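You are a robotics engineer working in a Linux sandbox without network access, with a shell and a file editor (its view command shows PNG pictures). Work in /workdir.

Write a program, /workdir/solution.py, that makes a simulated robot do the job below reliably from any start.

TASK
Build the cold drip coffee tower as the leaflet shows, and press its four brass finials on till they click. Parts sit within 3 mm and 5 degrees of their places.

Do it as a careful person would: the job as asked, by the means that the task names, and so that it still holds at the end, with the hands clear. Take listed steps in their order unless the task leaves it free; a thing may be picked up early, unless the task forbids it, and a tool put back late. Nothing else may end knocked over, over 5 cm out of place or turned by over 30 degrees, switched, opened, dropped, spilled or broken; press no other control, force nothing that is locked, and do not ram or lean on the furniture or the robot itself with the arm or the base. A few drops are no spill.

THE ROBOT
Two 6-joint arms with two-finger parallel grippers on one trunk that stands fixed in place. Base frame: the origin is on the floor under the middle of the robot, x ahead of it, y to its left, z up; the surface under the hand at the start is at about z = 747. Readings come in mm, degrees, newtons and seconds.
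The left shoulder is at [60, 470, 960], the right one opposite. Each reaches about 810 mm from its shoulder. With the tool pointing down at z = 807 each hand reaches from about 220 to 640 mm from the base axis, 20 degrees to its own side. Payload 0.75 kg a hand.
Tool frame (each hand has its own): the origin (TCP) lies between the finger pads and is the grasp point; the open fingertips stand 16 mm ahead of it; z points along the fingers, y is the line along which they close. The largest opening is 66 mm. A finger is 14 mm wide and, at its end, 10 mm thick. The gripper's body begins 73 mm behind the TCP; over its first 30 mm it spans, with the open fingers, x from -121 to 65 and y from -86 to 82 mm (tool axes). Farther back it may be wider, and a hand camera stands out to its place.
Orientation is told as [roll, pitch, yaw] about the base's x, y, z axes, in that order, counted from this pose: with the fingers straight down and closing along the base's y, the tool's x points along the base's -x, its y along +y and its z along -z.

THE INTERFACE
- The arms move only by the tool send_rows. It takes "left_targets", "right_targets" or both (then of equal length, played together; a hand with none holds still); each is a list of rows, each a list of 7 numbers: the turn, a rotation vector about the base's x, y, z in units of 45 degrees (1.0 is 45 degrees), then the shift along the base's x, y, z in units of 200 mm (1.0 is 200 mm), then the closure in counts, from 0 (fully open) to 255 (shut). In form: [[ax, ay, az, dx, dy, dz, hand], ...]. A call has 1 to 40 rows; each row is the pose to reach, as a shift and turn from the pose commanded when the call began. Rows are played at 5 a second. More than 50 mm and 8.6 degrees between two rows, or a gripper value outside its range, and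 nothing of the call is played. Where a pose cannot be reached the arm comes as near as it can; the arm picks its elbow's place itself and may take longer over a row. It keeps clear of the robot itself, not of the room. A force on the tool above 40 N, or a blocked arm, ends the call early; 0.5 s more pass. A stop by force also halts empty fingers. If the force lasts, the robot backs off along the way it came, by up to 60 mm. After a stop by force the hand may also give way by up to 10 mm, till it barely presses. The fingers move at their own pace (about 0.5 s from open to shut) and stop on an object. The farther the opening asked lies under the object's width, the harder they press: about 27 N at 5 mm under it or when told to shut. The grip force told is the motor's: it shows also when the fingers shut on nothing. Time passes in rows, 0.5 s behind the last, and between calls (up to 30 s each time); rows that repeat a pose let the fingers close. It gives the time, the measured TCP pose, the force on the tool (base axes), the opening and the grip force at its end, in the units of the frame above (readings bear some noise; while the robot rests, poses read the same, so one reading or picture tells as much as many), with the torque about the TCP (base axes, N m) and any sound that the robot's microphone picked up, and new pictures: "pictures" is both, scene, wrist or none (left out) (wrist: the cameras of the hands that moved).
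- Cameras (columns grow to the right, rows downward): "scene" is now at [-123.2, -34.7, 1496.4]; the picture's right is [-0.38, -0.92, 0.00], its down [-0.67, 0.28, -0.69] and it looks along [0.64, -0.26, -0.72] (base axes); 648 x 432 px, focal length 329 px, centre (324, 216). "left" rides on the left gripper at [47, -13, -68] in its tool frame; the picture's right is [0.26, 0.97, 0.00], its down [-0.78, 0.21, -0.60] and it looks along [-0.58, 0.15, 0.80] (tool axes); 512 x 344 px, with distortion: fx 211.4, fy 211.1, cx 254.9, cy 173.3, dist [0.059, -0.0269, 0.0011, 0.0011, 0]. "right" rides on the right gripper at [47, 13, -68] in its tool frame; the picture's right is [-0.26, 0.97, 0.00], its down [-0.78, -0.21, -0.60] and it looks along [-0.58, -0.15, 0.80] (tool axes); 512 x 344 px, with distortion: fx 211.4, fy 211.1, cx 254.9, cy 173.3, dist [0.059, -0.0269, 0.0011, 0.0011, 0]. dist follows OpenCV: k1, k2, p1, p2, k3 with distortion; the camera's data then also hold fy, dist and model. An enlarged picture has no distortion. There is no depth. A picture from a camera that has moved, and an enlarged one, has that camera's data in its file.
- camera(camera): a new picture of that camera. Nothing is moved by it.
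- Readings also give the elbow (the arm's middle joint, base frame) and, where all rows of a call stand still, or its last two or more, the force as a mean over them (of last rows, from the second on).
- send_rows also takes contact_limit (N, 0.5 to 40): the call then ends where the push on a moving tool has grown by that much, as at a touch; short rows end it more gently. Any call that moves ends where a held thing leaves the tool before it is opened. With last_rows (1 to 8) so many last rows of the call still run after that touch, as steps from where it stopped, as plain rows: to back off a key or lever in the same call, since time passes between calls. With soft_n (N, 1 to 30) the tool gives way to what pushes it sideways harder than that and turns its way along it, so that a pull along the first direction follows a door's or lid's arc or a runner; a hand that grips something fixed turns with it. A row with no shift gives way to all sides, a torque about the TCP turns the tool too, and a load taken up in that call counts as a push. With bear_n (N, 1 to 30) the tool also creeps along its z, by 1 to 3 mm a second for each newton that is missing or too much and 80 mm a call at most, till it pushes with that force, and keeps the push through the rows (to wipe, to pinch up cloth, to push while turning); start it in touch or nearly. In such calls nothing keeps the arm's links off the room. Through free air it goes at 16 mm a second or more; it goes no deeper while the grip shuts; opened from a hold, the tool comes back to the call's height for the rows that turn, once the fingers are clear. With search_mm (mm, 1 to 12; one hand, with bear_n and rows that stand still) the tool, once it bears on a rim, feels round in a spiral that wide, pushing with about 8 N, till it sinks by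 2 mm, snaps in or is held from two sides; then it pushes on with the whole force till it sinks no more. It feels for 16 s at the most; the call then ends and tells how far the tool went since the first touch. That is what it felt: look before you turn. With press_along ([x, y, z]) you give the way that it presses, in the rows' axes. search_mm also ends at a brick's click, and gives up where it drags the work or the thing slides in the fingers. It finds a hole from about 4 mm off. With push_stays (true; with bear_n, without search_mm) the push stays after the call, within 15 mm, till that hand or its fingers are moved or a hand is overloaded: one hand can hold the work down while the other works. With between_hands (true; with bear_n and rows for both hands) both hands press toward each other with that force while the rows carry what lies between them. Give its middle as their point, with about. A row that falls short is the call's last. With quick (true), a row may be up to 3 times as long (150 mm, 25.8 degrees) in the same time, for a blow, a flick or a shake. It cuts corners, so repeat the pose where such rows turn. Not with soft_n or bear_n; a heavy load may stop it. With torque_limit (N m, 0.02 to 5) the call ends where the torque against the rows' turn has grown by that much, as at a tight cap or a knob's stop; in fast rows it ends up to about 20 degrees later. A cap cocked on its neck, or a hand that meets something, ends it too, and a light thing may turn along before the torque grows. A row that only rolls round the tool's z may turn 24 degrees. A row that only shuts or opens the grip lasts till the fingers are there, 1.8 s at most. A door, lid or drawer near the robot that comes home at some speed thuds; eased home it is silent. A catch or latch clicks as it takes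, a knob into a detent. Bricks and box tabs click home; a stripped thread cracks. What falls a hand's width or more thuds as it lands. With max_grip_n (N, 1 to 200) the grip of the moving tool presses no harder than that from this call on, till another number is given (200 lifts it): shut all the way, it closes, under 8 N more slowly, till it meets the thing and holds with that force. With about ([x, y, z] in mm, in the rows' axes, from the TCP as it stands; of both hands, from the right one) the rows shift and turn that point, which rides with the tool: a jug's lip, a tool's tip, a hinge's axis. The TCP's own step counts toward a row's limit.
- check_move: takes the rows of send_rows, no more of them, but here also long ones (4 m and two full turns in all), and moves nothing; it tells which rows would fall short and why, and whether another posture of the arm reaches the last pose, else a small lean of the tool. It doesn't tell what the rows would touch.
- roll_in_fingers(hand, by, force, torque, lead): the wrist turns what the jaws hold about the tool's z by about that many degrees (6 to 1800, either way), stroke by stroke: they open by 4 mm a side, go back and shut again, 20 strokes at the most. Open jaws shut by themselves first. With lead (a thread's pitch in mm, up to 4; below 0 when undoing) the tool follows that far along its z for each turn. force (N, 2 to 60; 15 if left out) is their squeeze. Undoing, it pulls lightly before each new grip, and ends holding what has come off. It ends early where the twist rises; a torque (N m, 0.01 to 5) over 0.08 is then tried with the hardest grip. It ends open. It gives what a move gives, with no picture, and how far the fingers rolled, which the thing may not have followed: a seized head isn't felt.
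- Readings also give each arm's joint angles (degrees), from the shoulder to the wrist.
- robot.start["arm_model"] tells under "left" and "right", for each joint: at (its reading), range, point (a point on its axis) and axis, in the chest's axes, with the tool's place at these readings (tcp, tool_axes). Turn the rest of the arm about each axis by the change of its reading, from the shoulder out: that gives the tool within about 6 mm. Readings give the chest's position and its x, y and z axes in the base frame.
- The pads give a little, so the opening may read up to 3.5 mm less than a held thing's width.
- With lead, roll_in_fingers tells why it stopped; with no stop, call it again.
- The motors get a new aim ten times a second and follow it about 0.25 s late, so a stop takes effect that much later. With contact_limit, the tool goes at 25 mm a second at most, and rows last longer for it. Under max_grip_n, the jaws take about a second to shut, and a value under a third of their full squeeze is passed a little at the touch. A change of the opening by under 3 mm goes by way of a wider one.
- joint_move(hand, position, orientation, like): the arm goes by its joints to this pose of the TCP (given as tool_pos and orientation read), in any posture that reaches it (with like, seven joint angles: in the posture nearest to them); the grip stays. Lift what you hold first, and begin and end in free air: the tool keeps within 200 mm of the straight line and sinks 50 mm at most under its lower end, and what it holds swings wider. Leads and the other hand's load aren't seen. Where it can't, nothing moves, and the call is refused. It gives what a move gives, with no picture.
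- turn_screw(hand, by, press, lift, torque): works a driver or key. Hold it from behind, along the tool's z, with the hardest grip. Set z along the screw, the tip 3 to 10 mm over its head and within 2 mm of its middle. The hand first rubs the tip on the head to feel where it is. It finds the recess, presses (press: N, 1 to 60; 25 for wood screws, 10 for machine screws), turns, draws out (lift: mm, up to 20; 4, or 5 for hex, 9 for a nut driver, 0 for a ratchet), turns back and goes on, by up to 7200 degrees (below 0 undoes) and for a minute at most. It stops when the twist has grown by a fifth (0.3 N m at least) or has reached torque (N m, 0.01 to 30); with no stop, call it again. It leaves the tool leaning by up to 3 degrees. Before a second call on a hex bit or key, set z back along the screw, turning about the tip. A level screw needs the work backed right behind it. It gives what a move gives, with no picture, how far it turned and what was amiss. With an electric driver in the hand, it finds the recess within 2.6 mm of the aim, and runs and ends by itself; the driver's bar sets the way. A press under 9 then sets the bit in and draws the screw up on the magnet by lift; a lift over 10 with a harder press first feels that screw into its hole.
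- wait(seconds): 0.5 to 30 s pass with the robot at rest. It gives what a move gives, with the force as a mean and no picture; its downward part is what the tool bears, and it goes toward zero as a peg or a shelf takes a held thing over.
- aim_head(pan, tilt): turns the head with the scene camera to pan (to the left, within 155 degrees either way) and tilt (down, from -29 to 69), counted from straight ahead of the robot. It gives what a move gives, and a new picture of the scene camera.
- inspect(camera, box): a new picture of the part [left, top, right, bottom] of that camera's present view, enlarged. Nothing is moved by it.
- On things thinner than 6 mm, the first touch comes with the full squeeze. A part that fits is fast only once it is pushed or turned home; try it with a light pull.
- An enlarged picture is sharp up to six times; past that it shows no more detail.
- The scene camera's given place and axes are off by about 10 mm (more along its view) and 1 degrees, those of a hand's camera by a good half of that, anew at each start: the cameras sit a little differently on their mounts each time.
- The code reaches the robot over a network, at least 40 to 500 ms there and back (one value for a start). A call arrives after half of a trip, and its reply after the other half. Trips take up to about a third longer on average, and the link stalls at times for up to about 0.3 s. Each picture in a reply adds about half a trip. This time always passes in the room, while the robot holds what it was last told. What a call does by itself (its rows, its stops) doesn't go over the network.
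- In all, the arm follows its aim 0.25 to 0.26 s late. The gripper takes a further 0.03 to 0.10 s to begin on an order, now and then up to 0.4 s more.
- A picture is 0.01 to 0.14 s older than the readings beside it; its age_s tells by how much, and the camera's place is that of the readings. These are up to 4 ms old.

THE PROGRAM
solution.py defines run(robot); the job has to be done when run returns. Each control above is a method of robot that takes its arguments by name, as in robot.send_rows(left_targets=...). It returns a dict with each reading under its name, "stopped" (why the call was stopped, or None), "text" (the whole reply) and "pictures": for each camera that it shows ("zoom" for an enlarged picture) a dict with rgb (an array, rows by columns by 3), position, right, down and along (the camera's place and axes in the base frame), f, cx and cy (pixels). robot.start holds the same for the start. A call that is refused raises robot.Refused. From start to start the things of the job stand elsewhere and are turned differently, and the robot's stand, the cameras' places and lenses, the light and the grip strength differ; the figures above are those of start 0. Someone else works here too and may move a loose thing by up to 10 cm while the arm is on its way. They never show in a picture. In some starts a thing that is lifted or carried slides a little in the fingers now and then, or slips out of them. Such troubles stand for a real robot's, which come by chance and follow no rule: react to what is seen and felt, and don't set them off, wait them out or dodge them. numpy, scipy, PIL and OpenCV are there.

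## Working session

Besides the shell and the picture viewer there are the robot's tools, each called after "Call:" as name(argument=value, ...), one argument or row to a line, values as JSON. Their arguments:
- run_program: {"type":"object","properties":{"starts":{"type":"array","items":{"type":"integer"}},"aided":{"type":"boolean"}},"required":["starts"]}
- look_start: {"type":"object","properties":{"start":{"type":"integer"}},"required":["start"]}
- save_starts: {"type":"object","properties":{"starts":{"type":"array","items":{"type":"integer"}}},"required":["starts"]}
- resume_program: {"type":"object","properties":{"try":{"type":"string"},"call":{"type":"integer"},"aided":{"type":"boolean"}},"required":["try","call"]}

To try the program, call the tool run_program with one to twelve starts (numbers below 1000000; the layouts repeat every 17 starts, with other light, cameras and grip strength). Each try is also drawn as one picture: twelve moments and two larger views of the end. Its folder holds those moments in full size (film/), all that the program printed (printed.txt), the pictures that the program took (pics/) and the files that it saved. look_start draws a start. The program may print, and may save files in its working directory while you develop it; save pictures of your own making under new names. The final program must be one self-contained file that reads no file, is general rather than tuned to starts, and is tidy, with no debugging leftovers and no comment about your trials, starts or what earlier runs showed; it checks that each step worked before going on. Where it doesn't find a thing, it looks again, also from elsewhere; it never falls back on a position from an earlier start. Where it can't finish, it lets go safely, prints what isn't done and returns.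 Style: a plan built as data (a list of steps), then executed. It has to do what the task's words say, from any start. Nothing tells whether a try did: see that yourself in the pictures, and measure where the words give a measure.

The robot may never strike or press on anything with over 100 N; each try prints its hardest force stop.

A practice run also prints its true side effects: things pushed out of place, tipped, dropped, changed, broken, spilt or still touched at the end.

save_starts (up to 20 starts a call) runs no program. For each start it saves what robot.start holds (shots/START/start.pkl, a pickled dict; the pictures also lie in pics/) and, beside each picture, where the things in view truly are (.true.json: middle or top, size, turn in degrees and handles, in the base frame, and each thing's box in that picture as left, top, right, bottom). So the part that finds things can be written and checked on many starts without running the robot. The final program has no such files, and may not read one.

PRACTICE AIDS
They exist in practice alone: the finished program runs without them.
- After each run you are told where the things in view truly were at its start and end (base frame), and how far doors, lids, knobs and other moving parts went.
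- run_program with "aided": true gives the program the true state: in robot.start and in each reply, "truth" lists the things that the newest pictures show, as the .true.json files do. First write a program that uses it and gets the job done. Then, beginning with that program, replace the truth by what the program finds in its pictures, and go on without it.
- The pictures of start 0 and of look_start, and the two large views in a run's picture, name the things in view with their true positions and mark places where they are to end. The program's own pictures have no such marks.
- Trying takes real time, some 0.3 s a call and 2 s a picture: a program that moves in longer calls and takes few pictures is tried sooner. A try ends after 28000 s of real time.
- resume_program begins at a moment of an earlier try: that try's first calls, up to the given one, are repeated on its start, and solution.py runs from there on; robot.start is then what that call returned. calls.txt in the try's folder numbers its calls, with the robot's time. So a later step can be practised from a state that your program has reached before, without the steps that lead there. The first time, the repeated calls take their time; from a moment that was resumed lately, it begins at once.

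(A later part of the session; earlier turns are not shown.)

Call:
run_program(
  starts=[110,111,112,113,114,115,116,117,118,119,121,142],
)

```text
start 110: the program ran to its end; ended at 1807 s after 879 calls; force stops 0; side effects: none; picture: runs/023_start110/film.png
truly, at the start (base frame, mm): tower base middle [444.0, 68.0, 765.0], turned -166.0 degrees; long pillar middle [646.0, -176.0, 823.0], turned -89.0 degrees; short pillar middle [594.0, -177.0, 799.0], turned -89.0 degrees; long pillar middle [647.0, -226.0, 823.0], turned -89.0 degrees; short pillar middle [595.0, -227.0, 799.0], turned -89.0 degrees; long pillar middle [648.0, -276.0, 823.0], turned -89.0 degrees; short pillar middle [596.0, -277.0, 799.0], turned -89.0 degrees; long pillar middle [649.0, -326.0, 823.0], turned -89.0 degrees; short pillar middle [597.0, -327.0, 799.0], turned -89.0 degrees; square wooden plate middle [452.0, 250.0, 766.0], turned -91.0 degrees; square wooden plate middle [612.0, 246.0, 766.0], turned -91.0 degrees; small glass carafe middle [390.0, -196.0, 779.0], turned -57.0 degrees; coffee chamber middle [638.0, -59.0, 784.0], turned 135.0 degrees; white filter middle [400.0, -85.0, 770.0], turned 111.0 degrees; blue water jar middle [503.0, -198.0, 819.0], turned -91.0 degrees; wooden jar lid middle [430.0, -421.0, 760.0], turned 19.0 degrees
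truly, at the end (base frame, mm): tower base middle [444.0, 68.0, 765.0], turned -166.0 degrees; short pillar middle [410.0, 10.0, 925.0], turned -116.0 degrees; long pillar middle [410.0, 10.0, 833.0], turned -56.0 degrees; short pillar middle [387.0, 103.0, 925.0], turned -126.0 degrees; long pillar middle [386.0, 103.0, 833.0], turned -46.0 degrees; short pillar middle [503.0, 33.0, 925.0], turned -126.0 degrees; square wooden plate middle [445.0, 68.0, 878.0], turned -76.0 degrees; square wooden plate middle [444.0, 68.0, 954.0], turned -76.0 degrees; small glass carafe middle [445.0, 69.0, 799.0], turned 28.0 degrees; coffee chamber middle [444.0, 69.0, 876.0], turned 149.0 degrees; white filter middle [443.0, 69.0, 884.0], turned 155.0 degrees; blue water jar middle [445.0, 68.0, 973.0], turned -139.0 degrees; wooden jar lid middle [445.0, 69.0, 1025.0], turned 77.0 degrees; drip needle middle [445.0, 68.0, 1001.0], turned -67.0 degrees; brass finial middle [480.0, 126.0, 969.0], turned -20.0 degrees; brass finial middle [387.0, 103.0, 969.0], turned 99.0 degrees
The tower is built.
calls 879 t 1806.4 cpu 241 MB 196

start 111: the program ran to its end; ended at 1296 s after 564 calls; force stops 0; side effects: none; picture: runs/023_start111/film.png
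truly, at the start (base frame, mm): tower base middle [432.0, 20.0, 765.0], turned -92.0 degrees; long pillar middle [588.0, -140.0, 823.0], turned -69.0 degrees; short pillar middle [539.0, -158.0, 799.0], turned -69.0 degrees; long pillar middle [606.0, -186.0, 823.0], turned -69.0 degrees; short pillar middle [557.0, -205.0, 799.0], turned -69.0 degrees; long pillar middle [623.0, -233.0, 823.0], turned -69.0 degrees; short pillar middle [575.0, -252.0, 799.0], turned -69.0 degrees; long pillar middle [641.0, -280.0, 823.0], turned -69.0 degrees; short pillar middle [592.0, -298.0, 799.0], turned -69.0 degrees; square wooden plate middle [438.0, 208.0, 766.0], turned -89.0 degrees; square wooden plate middle [598.0, 210.0, 766.0], turned -89.0 degrees; small glass carafe middle [392.0, -364.0, 779.0], turned 25.0 degrees; coffee chamber middle [559.0, -20.0, 784.0], turned -15.0 degrees; white filter middle [343.0, -180.0, 770.0], turned -147.0 degrees; blue water jar middle [451.0, -221.0, 819.0], turned -88.0 degrees; wooden jar lid middle [297.0, 157.0, 760.0], turned 43.0 degrees
truly, at the end (base frame, mm): tower base middle [432.0, 21.0, 765.0], turned -92.0 degrees; long pillar middle [383.0, -26.0, 833.0], turned -52.0 degrees; short pillar middle [479.0, -29.0, 926.0], turned -32.0 degrees; long pillar middle [479.0, -29.0, 833.0], turned -70.0 degrees; short pillar middle [385.0, 69.0, 925.0], turned -110.0 degrees; long pillar middle [386.0, 70.0, 833.0], turned -52.0 degrees; short pillar middle [634.0, -213.0, 766.0], turned -66.0 degrees; long pillar middle [481.0, 67.0, 833.0], turned -52.0 degrees; short pillar middle [481.0, 67.0, 926.0], turned -50.0 degrees; square wooden plate middle [438.0, 208.0, 766.0], turned -89.0 degrees; square wooden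 plate middle [432.0, 21.0, 878.0], turned -92.0 degrees; small glass carafe middle [433.0, 21.0, 799.0], turned 82.0 degrees; coffee chamber middle [432.0, 20.0, 876.0], turned -69.0 degrees; white filter middle [432.0, 21.0, 885.0], turned -127.0 degrees; blue water jar middle [451.0, -221.0, 819.0], turned -88.0 degrees; wooden jar lid middle [297.0, 157.0, 760.0], turned 43.0 degrees
Setback: the carafe is not where it was.
TEST DROP carafe [ 360. -271.  890.]
Setback: test drop.
The carafe has slipped out.
TEST DROP long pillar [ 593. -134.  820.]
Setback: test drop.
The long pillar has slipped out.
TEST DROP chamber [565. -14. 789.]
Setback: test drop.
The chamber has slipped out.
TEST DROP short pillar [ 587. -246.  941.]
Setback: test drop.
The short pillar has slipped out.
Setback: the short pillar is not where it was.
Setback: no way was found to grasp the short pillar.
Setback: no way was found to grasp the short pillar.
Setback: no way was found to grasp the short pillar.
Setback: no way was found to grasp the short pillar.
Giving up, as there were too many setbacks. Not done: short pillars, upper plate, finials, water jar, lid, needle.
calls 564 t 1296.3 cpu 345 MB 221

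start 112: the program ran to its end; ended at 1996 s after 910 calls; force stops 0; side effects: none; picture: runs/023_start112/film.png
truly, at the start (base frame, mm): tower base middle [444.0, -13.0, 765.0], turned 0.0 degrees; long pillar middle [708.0, -103.0, 823.0], turned -124.0 degrees; short pillar middle [665.0, -74.0, 799.0], turned -124.0 degrees; long pillar middle [680.0, -144.0, 823.0], turned -124.0 degrees; short pillar middle [637.0, -115.0, 799.0], turned -124.0 degrees; long pillar middle [652.0, -186.0, 823.0], turned -124.0 degrees; short pillar middle [609.0, -157.0, 799.0], turned -124.0 degrees; long pillar middle [624.0, -227.0, 823.0], turned -124.0 degrees; short pillar middle [581.0, -198.0, 799.0], turned -124.0 degrees; square wooden plate middle [393.0, 227.0, 766.0], turned -91.0 degrees; square wooden plate middle [553.0, 224.0, 766.0], turned -91.0 degrees; small glass carafe middle [327.0, -254.0, 779.0], turned -11.0 degrees; coffee chamber middle [531.0, -371.0, 784.0], turned 122.0 degrees; white filter middle [400.0, -395.0, 770.0], turned -45.0 degrees; blue water jar middle [453.0, -238.0, 819.0], turned -87.0 degrees; wooden jar lid middle [325.0, -138.0, 760.0], turned 92.0 degrees
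truly, at the end (base frame, mm): tower base middle [444.0, -13.0, 765.0], turned 0.0 degrees; long pillar middle [397.0, -62.0, 833.0], turned -169.0 degrees; short pillar middle [397.0, -62.0, 925.0], turned -135.0 degrees; long pillar middle [396.0, 34.0, 833.0], turned -90.0 degrees; short pillar middle [397.0, 35.0, 925.0], turned -84.0 degrees; square wooden plate middle [445.0, -13.0, 954.0], turned -179.0 degrees; square wooden plate middle [445.0, -13.0, 878.0], turned -180.0 degrees; small glass carafe middle [445.0, -13.0, 799.0], turned 77.0 degrees; coffee chamber middle [445.0, -12.0, 876.0], turned 161.0 degrees; white filter middle [444.0, -12.0, 884.0], turned 26.0 degrees; blue water jar middle [445.0, -13.0, 973.0], turned -51.0 degrees; wooden jar lid middle [446.0, -13.0, 1025.0], turned 81.0 degrees; drip needle middle [446.0, -13.0, 1001.0], turned -79.0 degrees; brass finial middle [492.0, 35.0, 969.0], turned 152.0 degrees; brass finial middle [397.0, 35.0, 969.0], turned -120.0 degrees; brass finial middle [397.0, -62.0, 969.0], turned -113.0 degrees
Setback: the carafe is not where it was.
Setback: the right arm was stopped: stopped in row 13 (right hand): the held thing left the tool; the commanded pose is now the measured one.
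The chamber has slipped out.
The tower is built.
calls 910 t 1995.8 cpu 277 MB 197

start 113: the program ran to its end; ended at 1581 s after 874 calls; force stops 0; side effects: none; picture: runs/023_start113/film.png
truly, at the start (base frame, mm): tower base middle [474.0, 4.0, 765.0], turned -105.0 degrees; long pillar middle [606.0, -140.0, 823.0], turned -90.0 degrees; short pillar middle [554.0, -140.0, 799.0], turned -90.0 degrees; long pillar middle [606.0, -190.0, 823.0], turned -90.0 degrees; short pillar middle [554.0, -190.0, 799.0], turned -90.0 degrees; long pillar middle [606.0, -240.0, 823.0], turned -90.0 degrees; short pillar middle [554.0, -240.0, 799.0], turned -90.0 degrees; long pillar middle [606.0, -290.0, 823.0], turned -90.0 degrees; short pillar middle [554.0, -290.0, 799.0], turned -90.0 degrees; square wooden plate middle [394.0, 259.0, 766.0], turned -103.0 degrees; square wooden plate middle [550.0, 223.0, 766.0], turned -103.0 degrees; small glass carafe middle [421.0, -426.0, 779.0], turned 6.0 degrees; coffee chamber middle [700.0, -171.0, 784.0], turned -93.0 degrees; white filter middle [335.0, -115.0, 770.0], turned -124.0 degrees; blue water jar middle [460.0, -246.0, 819.0], turned -91.0 degrees; wooden jar lid middle [655.0, -387.0, 760.0], turned -10.0 degrees
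truly, at the end (base frame, mm): tower base middle [474.0, 4.0, 765.0], turned -105.0 degrees; long pillar middle [416.0, -30.0, 833.0], turned -68.0 degrees; short pillar middle [509.0, -55.0, 926.0], turned -137.0 degrees; long pillar middle [509.0, -54.0, 833.0], turned -84.0 degrees; short pillar middle [417.0, -29.0, 926.0], turned -34.0 degrees; long pillar middle [441.0, 63.0, 833.0], turned -55.0 degrees; short pillar middle [441.0, 63.0, 926.0], turned -125.0 degrees; long pillar middle [533.0, 39.0, 833.0], turned -55.0 degrees; short pillar middle [533.0, 38.0, 926.0], turned -135.0 degrees; square wooden plate middle [475.0, 4.0, 954.0], turned -15.0 degrees; square wooden plate middle [475.0, 4.0, 878.0], turned -105.0 degrees; small glass carafe middle [475.0, 5.0, 799.0], turned 11.0 degrees; coffee chamber middle [475.0, 4.0, 876.0], turned -68.0 degrees; blue water jar middle [460.0, -246.0, 819.0], turned -91.0 degrees; wooden jar lid middle [655.0, -387.0, 760.0], turned -10.0 degrees; drip needle middle [460.0, -308.0, 805.0], turned -91.0 degrees
TEST DROP carafe [ 432. -419.  889.]
Setback: test drop.
The carafe has slipped out.
TEST DROP long pillar [ 605. -292.  816.]
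Setback: test drop.
The long pillar has slipped out.
TEST DROP plate [553. 221. 800.]
Setback: test drop.
The plate has slipped out.
TEST DROP short pillar [ 550. -145.  793.]
Setback: test drop.
Setback: the fingers missed the right place on the finial.
Setback: the fingers missed the right place on the finial.
Setback: the fingers missed the right place on the finial.
Setback: the fingers missed the right place on the finial.
Setback: the fingers missed the right place on the finial.
Setback: the fingers missed the right place on the finial.
Setback: the fingers missed the right place on the finial.
Setback: the fingers missed the right place on the finial.
Giving up, as there were too many setbacks. Not done: finials, water jar, lid, needle.
calls 874 t 1581.1 cpu 289 MB 226

start 114: the program ran to its end; ended at 1570 s after 732 calls; force stops 0; side effects: tower finial3 is still touched; picture: runs/023_start114/film.png
truly, at the start (base frame, mm): tower base middle [423.0, 17.0, 765.0], turned 1.0 degrees; long pillar middle [670.0, -167.0, 823.0], turned -110.0 degrees; short pillar middle [621.0, -149.0, 799.0], turned -110.0 degrees; long pillar middle [653.0, -214.0, 823.0], turned -110.0 degrees; short pillar middle [604.0, -196.0, 799.0], turned -110.0 degrees; long pillar middle [636.0, -261.0, 823.0], turned -110.0 degrees; short pillar middle [587.0, -243.0, 799.0], turned -110.0 degrees; long pillar middle [619.0, -308.0, 823.0], turned -110.0 degrees; short pillar middle [570.0, -290.0, 799.0], turned -110.0 degrees; square wooden plate middle [432.0, 245.0, 766.0], turned -104.0 degrees; square wooden plate middle [588.0, 205.0, 766.0], turned -104.0 degrees; small glass carafe middle [349.0, -298.0, 779.0], turned 59.0 degrees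; coffee chamber middle [556.0, 61.0, 784.0], turned 117.0 degrees; white filter middle [563.0, -28.0, 770.0], turned 117.0 degrees; blue water jar middle [460.0, -296.0, 819.0], turned -86.0 degrees; wooden jar lid middle [410.0, -428.0, 760.0], turned 178.0 degrees
truly, at the end (base frame, mm): tower base middle [423.0, 17.0, 765.0], turned 1.0 degrees; long pillar middle [377.0, -30.0, 833.0], turned -109.0 degrees; short pillar middle [376.0, 66.0, 926.0], turned -78.0 degrees; short pillar middle [453.0, 54.0, 1013.0], turned -37.0 degrees; long pillar middle [375.0, 65.0, 833.0], turned -66.0 degrees; short pillar middle [474.0, -28.0, 926.0], turned -129.0 degrees; long pillar middle [471.0, 67.0, 833.0], turned -71.0 degrees; short pillar middle [374.0, -39.0, 936.0], turned -95.0 degrees; square wooden plate middle [425.0, 19.0, 878.0], turned -179.0 degrees; square wooden plate middle [407.0, -3.0, 1002.0], turned -80.0 degrees; small glass carafe middle [424.0, 18.0, 799.0], turned 147.0 degrees; coffee chamber middle [426.0, 19.0, 876.0], turned 157.0 degrees; white filter middle [424.0, 19.0, 885.0], turned 77.0 degrees; blue water jar middle [460.0, -296.0, 819.0], turned -86.0 degrees; wooden jar lid middle [410.0, -428.0, 760.0], turned 178.0 degrees; brass finial middle [284.0, 311.0, 757.0], turned -4.0 degrees
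Setback: the carafe is not where it was.
Setback: the fingers missed the right place on the finial.
Setback: the fingers missed the right place on the finial.
Setback: the fingers missed the right place on the finial.
Setback: the finial is not where it was.
Setback: something is in the way of the left arm.
Setback: something is in the way of the left arm.
Setback: the right arm can't reach that far.
Setback: the finial lies badly in the fingers.
Setback: something is in the way of the left arm.
Giving up, as something is in the way of the right arm. Not done: finials, water jar, lid, needle.
calls 732 t 1569.9 cpu 244 MB 223

start 115: the program ran to its end; ended at 823 s after 421 calls; force stops 0; side effects: tower filter on the floor; picture: runs/023_start115/film.png
truly, at the start (base frame, mm): tower base middle [467.0, -13.0, 765.0], turned -74.0 degrees; long pillar middle [677.0, -245.0, 823.0], turned -105.0 degrees; short pillar middle [627.0, -231.0, 799.0], turned -105.0 degrees; long pillar middle [664.0, -293.0, 823.0], turned -105.0 degrees; short pillar middle [614.0, -279.0, 799.0], turned -105.0 degrees; long pillar middle [651.0, -341.0, 823.0], turned -105.0 degrees; short pillar middle [601.0, -328.0, 799.0], turned -105.0 degrees; long pillar middle [638.0, -390.0, 823.0], turned -105.0 degrees; short pillar middle [587.0, -376.0, 799.0], turned -105.0 degrees; square wooden plate middle [445.0, 179.0, 766.0], turned -87.0 degrees; square wooden plate middle [605.0, 187.0, 766.0], turned -87.0 degrees; small glass carafe middle [400.0, -283.0, 779.0], turned 150.0 degrees; coffee chamber middle [646.0, -112.0, 784.0], turned -170.0 degrees; white filter middle [352.0, -388.0, 770.0], turned -50.0 degrees; blue water jar middle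 [505.0, -296.0, 819.0], turned -90.0 degrees; wooden jar lid middle [430.0, -477.0, 760.0], turned 65.0 degrees
truly, at the end (base frame, mm): tower base middle [467.0, -13.0, 765.0], turned -74.0 degrees; long pillar middle [433.0, -72.0, 833.0], turned -99.0 degrees; short pillar middle [627.0, -232.0, 799.0], turned -106.0 degrees; long pillar middle [408.0, 20.0, 833.0], turned -65.0 degrees; short pillar middle [614.0, -280.0, 799.0], turned -106.0 degrees; long pillar middle [526.0, -46.0, 833.0], turned -74.0 degrees; short pillar middle [600.0, -328.0, 799.0], turned -106.0 degrees; long pillar middle [500.0, 46.0, 833.0], turned -51.0 degrees; short pillar middle [587.0, -376.0, 799.0], turned -106.0 degrees; square wooden plate middle [445.0, 179.0, 766.0], turned -87.0 degrees; square wooden plate middle [467.0, -14.0, 878.0], turned -74.0 degrees; small glass carafe middle [467.0, -12.0, 799.0], turned 176.0 degrees; coffee chamber middle [467.0, -13.0, 876.0], turned -174.0 degrees; blue water jar middle [505.0, -296.0, 819.0], turned -90.0 degrees; wooden jar lid middle [430.0, -477.0, 760.0], turned 65.0 degrees; drip needle middle [506.0, -358.0, 805.0], turned -90.0 degrees
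Setback: the carafe is not where it was.
TEST DROP long pillar [ 677. -245.  782.]
Setback: test drop.
TEST DROP filter [ 382. -348.  888.]
Setback: test drop.
The filter has slipped out.
Setback: the filter can't be found.
Setback: the filter can't be found.
Setback: the filter can't be found.
Setback: the filter can't be found.
Setback: the filter can't be found.
Giving up, as there were too many setbacks. Not done: filter, short pillars, upper plate, finials, water jar, lid, needle.
calls 421 t 823.2 cpu 269 MB 216

start 116: the program ran to its end; ended at 1673 s after 847 calls; force stops 0; side effects: none; picture: runs/023_start116/film.png
truly, at the start (base frame, mm): tower base middle [425.0, -40.0, 765.0], turned 155.0 degrees; long pillar middle [605.0, -215.0, 823.0], turned -90.0 degrees; short pillar middle [553.0, -215.0, 799.0], turned -90.0 degrees; long pillar middle [605.0, -265.0, 823.0], turned -90.0 degrees; short pillar middle [553.0, -265.0, 799.0], turned -90.0 degrees; long pillar middle [606.0, -315.0, 823.0], turned -90.0 degrees; short pillar middle [554.0, -315.0, 799.0], turned -90.0 degrees; long pillar middle [606.0, -365.0, 823.0], turned -90.0 degrees; short pillar middle [554.0, -365.0, 799.0], turned -90.0 degrees; square wooden plate middle [377.0, 182.0, 766.0], turned -89.0 degrees; square wooden plate middle [537.0, 184.0, 766.0], turned -89.0 degrees; small glass carafe middle [713.0, -284.0, 779.0], turned 152.0 degrees; coffee chamber middle [576.0, -49.0, 784.0], turned 98.0 degrees; white filter middle [568.0, -447.0, 770.0], turned 73.0 degrees; blue water jar middle [460.0, -291.0, 819.0], turned -85.0 degrees; wooden jar lid middle [340.0, -255.0, 760.0], turned 76.0 degrees
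truly, at the end (base frame, mm): tower base middle [425.0, -40.0, 765.0], turned 155.0 degrees; long pillar middle [362.0, -63.0, 833.0], turned -64.0 degrees; short pillar middle [450.0, -103.0, 925.0], turned -126.0 degrees; long pillar middle [449.0, -103.0, 833.0], turned -83.0 degrees; short pillar middle [362.0, -64.0, 925.0], turned -114.0 degrees; long pillar middle [402.0, 24.0, 833.0], turned -74.0 degrees; short pillar middle [402.0, 24.0, 925.0], turned -113.0 degrees; square wooden plate middle [426.0, -39.0, 954.0], turned -24.0 degrees; square wooden plate middle [425.0, -39.0, 878.0], turned -115.0 degrees; small glass carafe middle [425.0, -39.0, 799.0], turned 168.0 degrees; coffee chamber middle [424.0, -39.0, 876.0], turned 125.0 degrees; white filter middle [424.0, -39.0, 884.0], turned 98.0 degrees; blue water jar middle [426.0, -38.0, 973.0], turned -65.0 degrees; wooden jar lid middle [426.0, -39.0, 1025.0], turned 23.0 degrees; drip needle middle [426.0, -38.0, 1001.0], turned -115.0 degrees; brass finial middle [450.0, -103.0, 969.0], turned 21.0 degrees
Setback: the fingers missed the right place on the carafe.
The tower is built.
calls 847 t 1672.7 cpu 269 MB 197

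start 117: the program ran to its end; ended at 1669 s after 900 calls; force stops 0; side effects: none; picture: runs/023_start117/film.png
truly, at the start (base frame, mm): tower base middle [474.0, -47.0, 765.0], turned 71.0 degrees; long pillar middle [597.0, -230.0, 823.0], turned -83.0 degrees; short pillar middle [545.0, -236.0, 799.0], turned -83.0 degrees; long pillar middle [603.0, -280.0, 823.0], turned -83.0 degrees; short pillar middle [551.0, -286.0, 799.0], turned -83.0 degrees; long pillar middle [608.0, -330.0, 823.0], turned -83.0 degrees; short pillar middle [557.0, -336.0, 799.0], turned -83.0 degrees; long pillar middle [614.0, -379.0, 823.0], turned -83.0 degrees; short pillar middle [563.0, -385.0, 799.0], turned -83.0 degrees; square wooden plate middle [396.0, 142.0, 766.0], turned -92.0 degrees; square wooden plate middle [556.0, 137.0, 766.0], turned -92.0 degrees; small glass carafe middle [567.0, -496.0, 779.0], turned 151.0 degrees; coffee chamber middle [692.0, -203.0, 784.0], turned 110.0 degrees; white filter middle [323.0, -385.0, 770.0], turned 77.0 degrees; blue water jar middle [405.0, -315.0, 819.0], turned -96.0 degrees; wooden jar lid middle [297.0, -39.0, 760.0], turned -12.0 degrees
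truly, at the end (base frame, mm): tower base middle [474.0, -47.0, 765.0], turned 71.0 degrees; long pillar middle [413.0, -77.0, 833.0], turned -63.0 degrees; short pillar middle [504.0, -107.0, 926.0], turned 1.0 degrees; long pillar middle [444.0, 14.0, 833.0], turned -73.0 degrees; short pillar middle [414.0, -77.0, 925.0], turned -64.0 degrees; short pillar middle [445.0, 14.0, 926.0], turned -67.0 degrees; long pillar middle [504.0, -108.0, 833.0], turned -63.0 degrees; square wooden plate middle [474.0, -47.0, 954.0], turned -109.0 degrees; square wooden plate middle [475.0, -47.0, 878.0], turned -109.0 degrees; small glass carafe middle [475.0, -46.0, 799.0], turned -157.0 degrees; coffee chamber middle [474.0, -47.0, 876.0], turned 131.0 degrees; blue water jar middle [404.0, -315.0, 819.0], turned -96.0 degrees; wooden jar lid middle [297.0, -39.0, 760.0], turned -12.0 degrees; drip needle middle [400.0, -377.0, 805.0], turned -96.0 degrees; brass finial middle [414.0, -77.0, 969.0], turned 123.0 degrees; brass finial middle [535.0, -17.0, 969.0], turned 130.0 degrees
TEST DROP long pillar [ 611. -385.  819.]
Setback: test drop.
The long pillar has slipped out.
Setback: the long pillar is not where it was.
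Setback: the long pillar is not where it was.
TEST DROP filter [ 319. -384.  808.]
Setback: test drop.
The filter has slipped out.
TEST DROP short pillar [ 540. -226.  925.]
Setback: test drop.
The short pillar has slipped out.
TEST DROP finial [546. 236. 809.]
Setback: test drop.
The finial has slipped out.
TEST DROP jar [ 404. -316.  835.]
Setback: test drop.
The jar has slipped out.
Setback: the jar can't be found.
Setback: the jar can't be found.
Setback: the jar can't be found.
Setback: the jar can't be found.
Setback: the jar can't be found.
Giving up, as there were too many setbacks. Not done: water jar, lid, needle.
calls 900 t 1669.4 cpu 420 MB 222

start 118: the program ran to its end; ended at 802 s after 394 calls; force stops 0; side effects: none; picture: runs/023_start118/film.png
truly, at the start (base frame, mm): tower base middle [538.0, 1.0, 765.0], turned -99.0 degrees; long pillar middle [674.0, -136.0, 823.0], turned -93.0 degrees; short pillar middle [622.0, -133.0, 799.0], turned -93.0 degrees; long pillar middle [672.0, -186.0, 823.0], turned -93.0 degrees; short pillar middle [620.0, -183.0, 799.0], turned -93.0 degrees; long pillar middle [669.0, -236.0, 823.0], turned -93.0 degrees; short pillar middle [617.0, -233.0, 799.0], turned -93.0 degrees; long pillar middle [667.0, -286.0, 823.0], turned -93.0 degrees; short pillar middle [615.0, -283.0, 799.0], turned -93.0 degrees; square wooden plate middle [386.0, 236.0, 766.0], turned -98.0 degrees; square wooden plate middle [544.0, 212.0, 766.0], turned -98.0 degrees; small glass carafe middle [298.0, -372.0, 779.0], turned -91.0 degrees; coffee chamber middle [567.0, -367.0, 784.0], turned 79.0 degrees; white filter middle [467.0, -384.0, 770.0], turned 156.0 degrees; blue water jar middle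 [386.0, -251.0, 819.0], turned -89.0 degrees; wooden jar lid middle [344.0, -64.0, 760.0], turned -81.0 degrees
truly, at the end (base frame, mm): tower base middle [538.0, 1.0, 765.0], turned -99.0 degrees; long pillar middle [483.0, -39.0, 833.0], turned -79.0 degrees; short pillar middle [622.0, -134.0, 799.0], turned -93.0 degrees; long pillar middle [593.0, 40.0, 833.0], turned -49.0 degrees; short pillar middle [619.0, -184.0, 799.0], turned -93.0 degrees; long pillar middle [578.0, -54.0, 833.0], turned -68.0 degrees; short pillar middle [616.0, -234.0, 799.0], turned -93.0 degrees; long pillar middle [498.0, 56.0, 833.0], turned -56.0 degrees; short pillar middle [614.0, -283.0, 799.0], turned -93.0 degrees; square wooden plate middle [386.0, 236.0, 766.0], turned -98.0 degrees; square wooden plate middle [539.0, 1.0, 878.0], turned -99.0 degrees; small glass carafe middle [538.0, 2.0, 799.0], turned -91.0 degrees; coffee chamber middle [538.0, 1.0, 876.0], turned 169.0 degrees; white filter middle [537.0, 1.0, 885.0], turned 116.0 degrees; blue water jar middle [386.0, -251.0, 819.0], turned -89.0 degrees; wooden jar lid middle [344.0, -64.0, 760.0], turned -81.0 degrees
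Setback: the filter does not sit right.
Setback: no way was found to grasp the filter.
Setback: no way was found to grasp the filter.
Setback: no way was found to grasp the filter.
Setback: no way was found to grasp the filter.
Setback: no way was found to grasp the filter.
Giving up, as there were too many setbacks. Not done: filter, short pillars, upper plate, finials, water jar, lid, needle.
calls 394 t 801.9 cpu 248 MB 211

start 119: the program ran to its end; ended at 631 s after 315 calls; force stops 0; side effects: none; picture: runs/023_start119/film.png
truly, at the start (base frame, mm): tower base middle [418.0, -111.0, 765.0], turned 102.0 degrees; long pillar middle [614.0, -304.0, 823.0], turned -90.0 degrees; short pillar middle [562.0, -305.0, 799.0], turned -90.0 degrees; long pillar middle [614.0, -354.0, 823.0], turned -90.0 degrees; short pillar middle [562.0, -355.0, 799.0], turned -90.0 degrees; long pillar middle [614.0, -404.0, 823.0], turned -90.0 degrees; short pillar middle [562.0, -405.0, 799.0], turned -90.0 degrees; long pillar middle [615.0, -454.0, 823.0], turned -90.0 degrees; short pillar middle [563.0, -455.0, 799.0], turned -90.0 degrees; square wooden plate middle [385.0, 72.0, 766.0], turned -88.0 degrees; square wooden plate middle [545.0, 78.0, 766.0], turned -88.0 degrees; small glass carafe middle [298.0, -554.0, 779.0], turned 147.0 degrees; coffee chamber middle [592.0, -178.0, 784.0], turned -43.0 degrees; white filter middle [325.0, -326.0, 770.0], turned 116.0 degrees; blue water jar middle [454.0, -379.0, 819.0], turned -95.0 degrees; wooden jar lid middle [471.0, -534.0, 760.0], turned 165.0 degrees
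truly, at the end (base frame, mm): tower base middle [418.0, -111.0, 765.0], turned 102.0 degrees; long pillar middle [595.0, -308.0, 823.0], turned -87.0 degrees; short pillar middle [557.0, -306.0, 799.0], turned -89.0 degrees; long pillar middle [360.0, -75.0, 833.0], turned -81.0 degrees; short pillar middle [558.0, -356.0, 799.0], turned -89.0 degrees; long pillar middle [475.0, -148.0, 833.0], turned -86.0 degrees; short pillar middle [559.0, -406.0, 799.0], turned -89.0 degrees; long pillar middle [454.0, -54.0, 833.0], turned -78.0 degrees; short pillar middle [560.0, -456.0, 799.0], turned -89.0 degrees; square wooden plate middle [385.0, 72.0, 766.0], turned -88.0 degrees; square wooden plate middle [545.0, 78.0, 766.0], turned -88.0 degrees; small glass carafe middle [418.0, -110.0, 799.0], turned -141.0 degrees; coffee chamber middle [592.0, -178.0, 784.0], turned -43.0 degrees; white filter middle [325.0, -326.0, 770.0], turned 116.0 degrees; blue water jar middle [454.0, -379.0, 819.0], turned -95.0 degrees; wooden jar lid middle [471.0, -534.0, 760.0], turned 165.0 degrees
TEST DROP long pillar [ 616. -408.  819.]
Setback: test drop.
The long pillar has slipped out.
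TEST DROP long pillar [ 602. -331.  931.]
Setback: test drop.
The long pillar has slipped out.
Setback: the long pillar is not where it was.
TEST DROP long pillar [ 596. -283.  933.]
Setback: test drop.
The long pillar has slipped out.
Setback: the long pillar is not where it was.
Setback: the long pillar is not where it was.
Giving up, as there were too many setbacks. Not done: long pillars, lower plate, coffee chamber, filter, short pillars, upper plate, finials, water jar, lid, needle.
calls 315 t 630.8 cpu 159 MB 196

start 121: the program ran to its end; ended at 774 s after 396 calls; force stops 0; side effects: none; picture: runs/023_start121/film.png
truly, at the start (base frame, mm): tower base middle [436.0, -54.0, 765.0], turned 14.0 degrees; long pillar middle [729.0, -184.0, 823.0], turned -108.0 degrees; short pillar middle [680.0, -168.0, 799.0], turned -108.0 degrees; long pillar middle [713.0, -232.0, 823.0], turned -108.0 degrees; short pillar middle [664.0, -216.0, 799.0], turned -108.0 degrees; long pillar middle [698.0, -279.0, 823.0], turned -108.0 degrees; short pillar middle [648.0, -263.0, 799.0], turned -108.0 degrees; long pillar middle [682.0, -327.0, 823.0], turned -108.0 degrees; short pillar middle [633.0, -310.0, 799.0], turned -108.0 degrees; square wooden plate middle [385.0, 179.0, 766.0], turned -86.0 degrees; square wooden plate middle [545.0, 191.0, 766.0], turned -86.0 degrees; small glass carafe middle [447.0, -457.0, 779.0], turned -152.0 degrees; coffee chamber middle [582.0, 13.0, 784.0], turned -157.0 degrees; white filter middle [358.0, -225.0, 770.0], turned 14.0 degrees; blue water jar middle [479.0, -307.0, 819.0], turned -100.0 degrees; wooden jar lid middle [369.0, -341.0, 760.0], turned -71.0 degrees
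truly, at the end (base frame, mm): tower base middle [436.0, -54.0, 765.0], turned 14.0 degrees; long pillar middle [401.0, -112.0, 833.0], turned -14.0 degrees; short pillar middle [679.0, -169.0, 799.0], turned -109.0 degrees; long pillar middle [378.0, -19.0, 833.0], turned -64.0 degrees; short pillar middle [663.0, -216.0, 799.0], turned -109.0 degrees; long pillar middle [494.0, -89.0, 833.0], turned -74.0 degrees; short pillar middle [646.0, -263.0, 799.0], turned -109.0 degrees; long pillar middle [471.0, 4.0, 833.0], turned -66.0 degrees; short pillar middle [393.0, -276.0, 756.0], turned 20.0 degrees; square wooden plate middle [385.0, 179.0, 766.0], turned -86.0 degrees; square wooden plate middle [436.0, -55.0, 878.0], turned -166.0 degrees; small glass carafe middle [437.0, -53.0, 799.0], turned -118.0 degrees; coffee chamber middle [436.0, -54.0, 876.0], turned -143.0 degrees; white filter middle [435.0, -54.0, 884.0], turned 38.0 degrees; blue water jar middle [479.0, -307.0, 819.0], turned -100.0 degrees; wooden jar lid middle [369.0, -341.0, 760.0], turned -71.0 degrees
TEST DROP short pillar [ 630. -314.  785.]
Setback: test drop.
Giving up, as the right arm was stopped: stopped in row 10 (right hand): the held thing left the tool; the commanded pose is now the measured one. Not done: short pillars, upper plate, finials, water jar, lid, needle.
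calls 396 t 773.9 cpu 121 MB 213

start 142: the program ran to its end; ended at 1455 s after 873 calls; force stops 0; side effects: none; picture: runs/023_start142/film.png
truly, at the start (base frame, mm): tower base middle [459.0, 74.0, 765.0], turned -180.0 degrees; long pillar middle [657.0, -126.0, 823.0], turned -84.0 degrees; short pillar middle [605.0, -132.0, 799.0], turned -84.0 degrees; long pillar middle [662.0, -176.0, 823.0], turned -84.0 degrees; short pillar middle [611.0, -182.0, 799.0], turned -84.0 degrees; long pillar middle [668.0, -226.0, 823.0], turned -84.0 degrees; short pillar middle [616.0, -232.0, 799.0], turned -84.0 degrees; long pillar middle [674.0, -276.0, 823.0], turned -84.0 degrees; short pillar middle [622.0, -281.0, 799.0], turned -84.0 degrees; square wooden plate middle [440.0, 244.0, 766.0], turned -92.0 degrees; square wooden plate middle [600.0, 239.0, 766.0], turned -92.0 degrees; small glass carafe middle [400.0, -289.0, 779.0], turned 25.0 degrees; coffee chamber middle [305.0, -197.0, 784.0], turned 58.0 degrees; white filter middle [461.0, -404.0, 770.0], turned -95.0 degrees; blue water jar middle [509.0, -276.0, 819.0], turned -92.0 degrees; wooden jar lid middle [384.0, -441.0, 760.0], turned -4.0 degrees
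truly, at the end (base frame, mm): tower base middle [459.0, 74.0, 765.0], turned -180.0 degrees; long pillar middle [411.0, 25.0, 833.0], turned -60.0 degrees; short pillar middle [412.0, 122.0, 925.0], turned 9.0 degrees; short pillar middle [412.0, 26.0, 925.0], turned -27.0 degrees; long pillar middle [411.0, 122.0, 833.0], turned -51.0 degrees; square wooden plate middle [460.0, 74.0, 954.0], turned -90.0 degrees; square wooden plate middle [459.0, 74.0, 878.0], turned -90.0 degrees; small glass carafe middle [460.0, 74.0, 799.0], turned 26.0 degrees; coffee chamber middle [459.0, 74.0, 876.0], turned 98.0 degrees; white filter middle [459.0, 75.0, 884.0], turned -58.0 degrees; blue water jar middle [459.0, 74.0, 973.0], turned 1.0 degrees; wooden jar lid middle [460.0, 74.0, 1025.0], turned 31.0 degrees; drip needle middle [460.0, 75.0, 1001.0], turned -59.0 degrees; brass finial middle [508.0, 26.0, 969.0], turned 17.0 degrees; brass finial middle [412.0, 122.0, 969.0], turned -117.0 degrees; brass finial middle [507.0, 122.0, 969.0], turned -13.0 degrees
The tower is built.
calls 873 t 1454.7 cpu 224 MB 196
```

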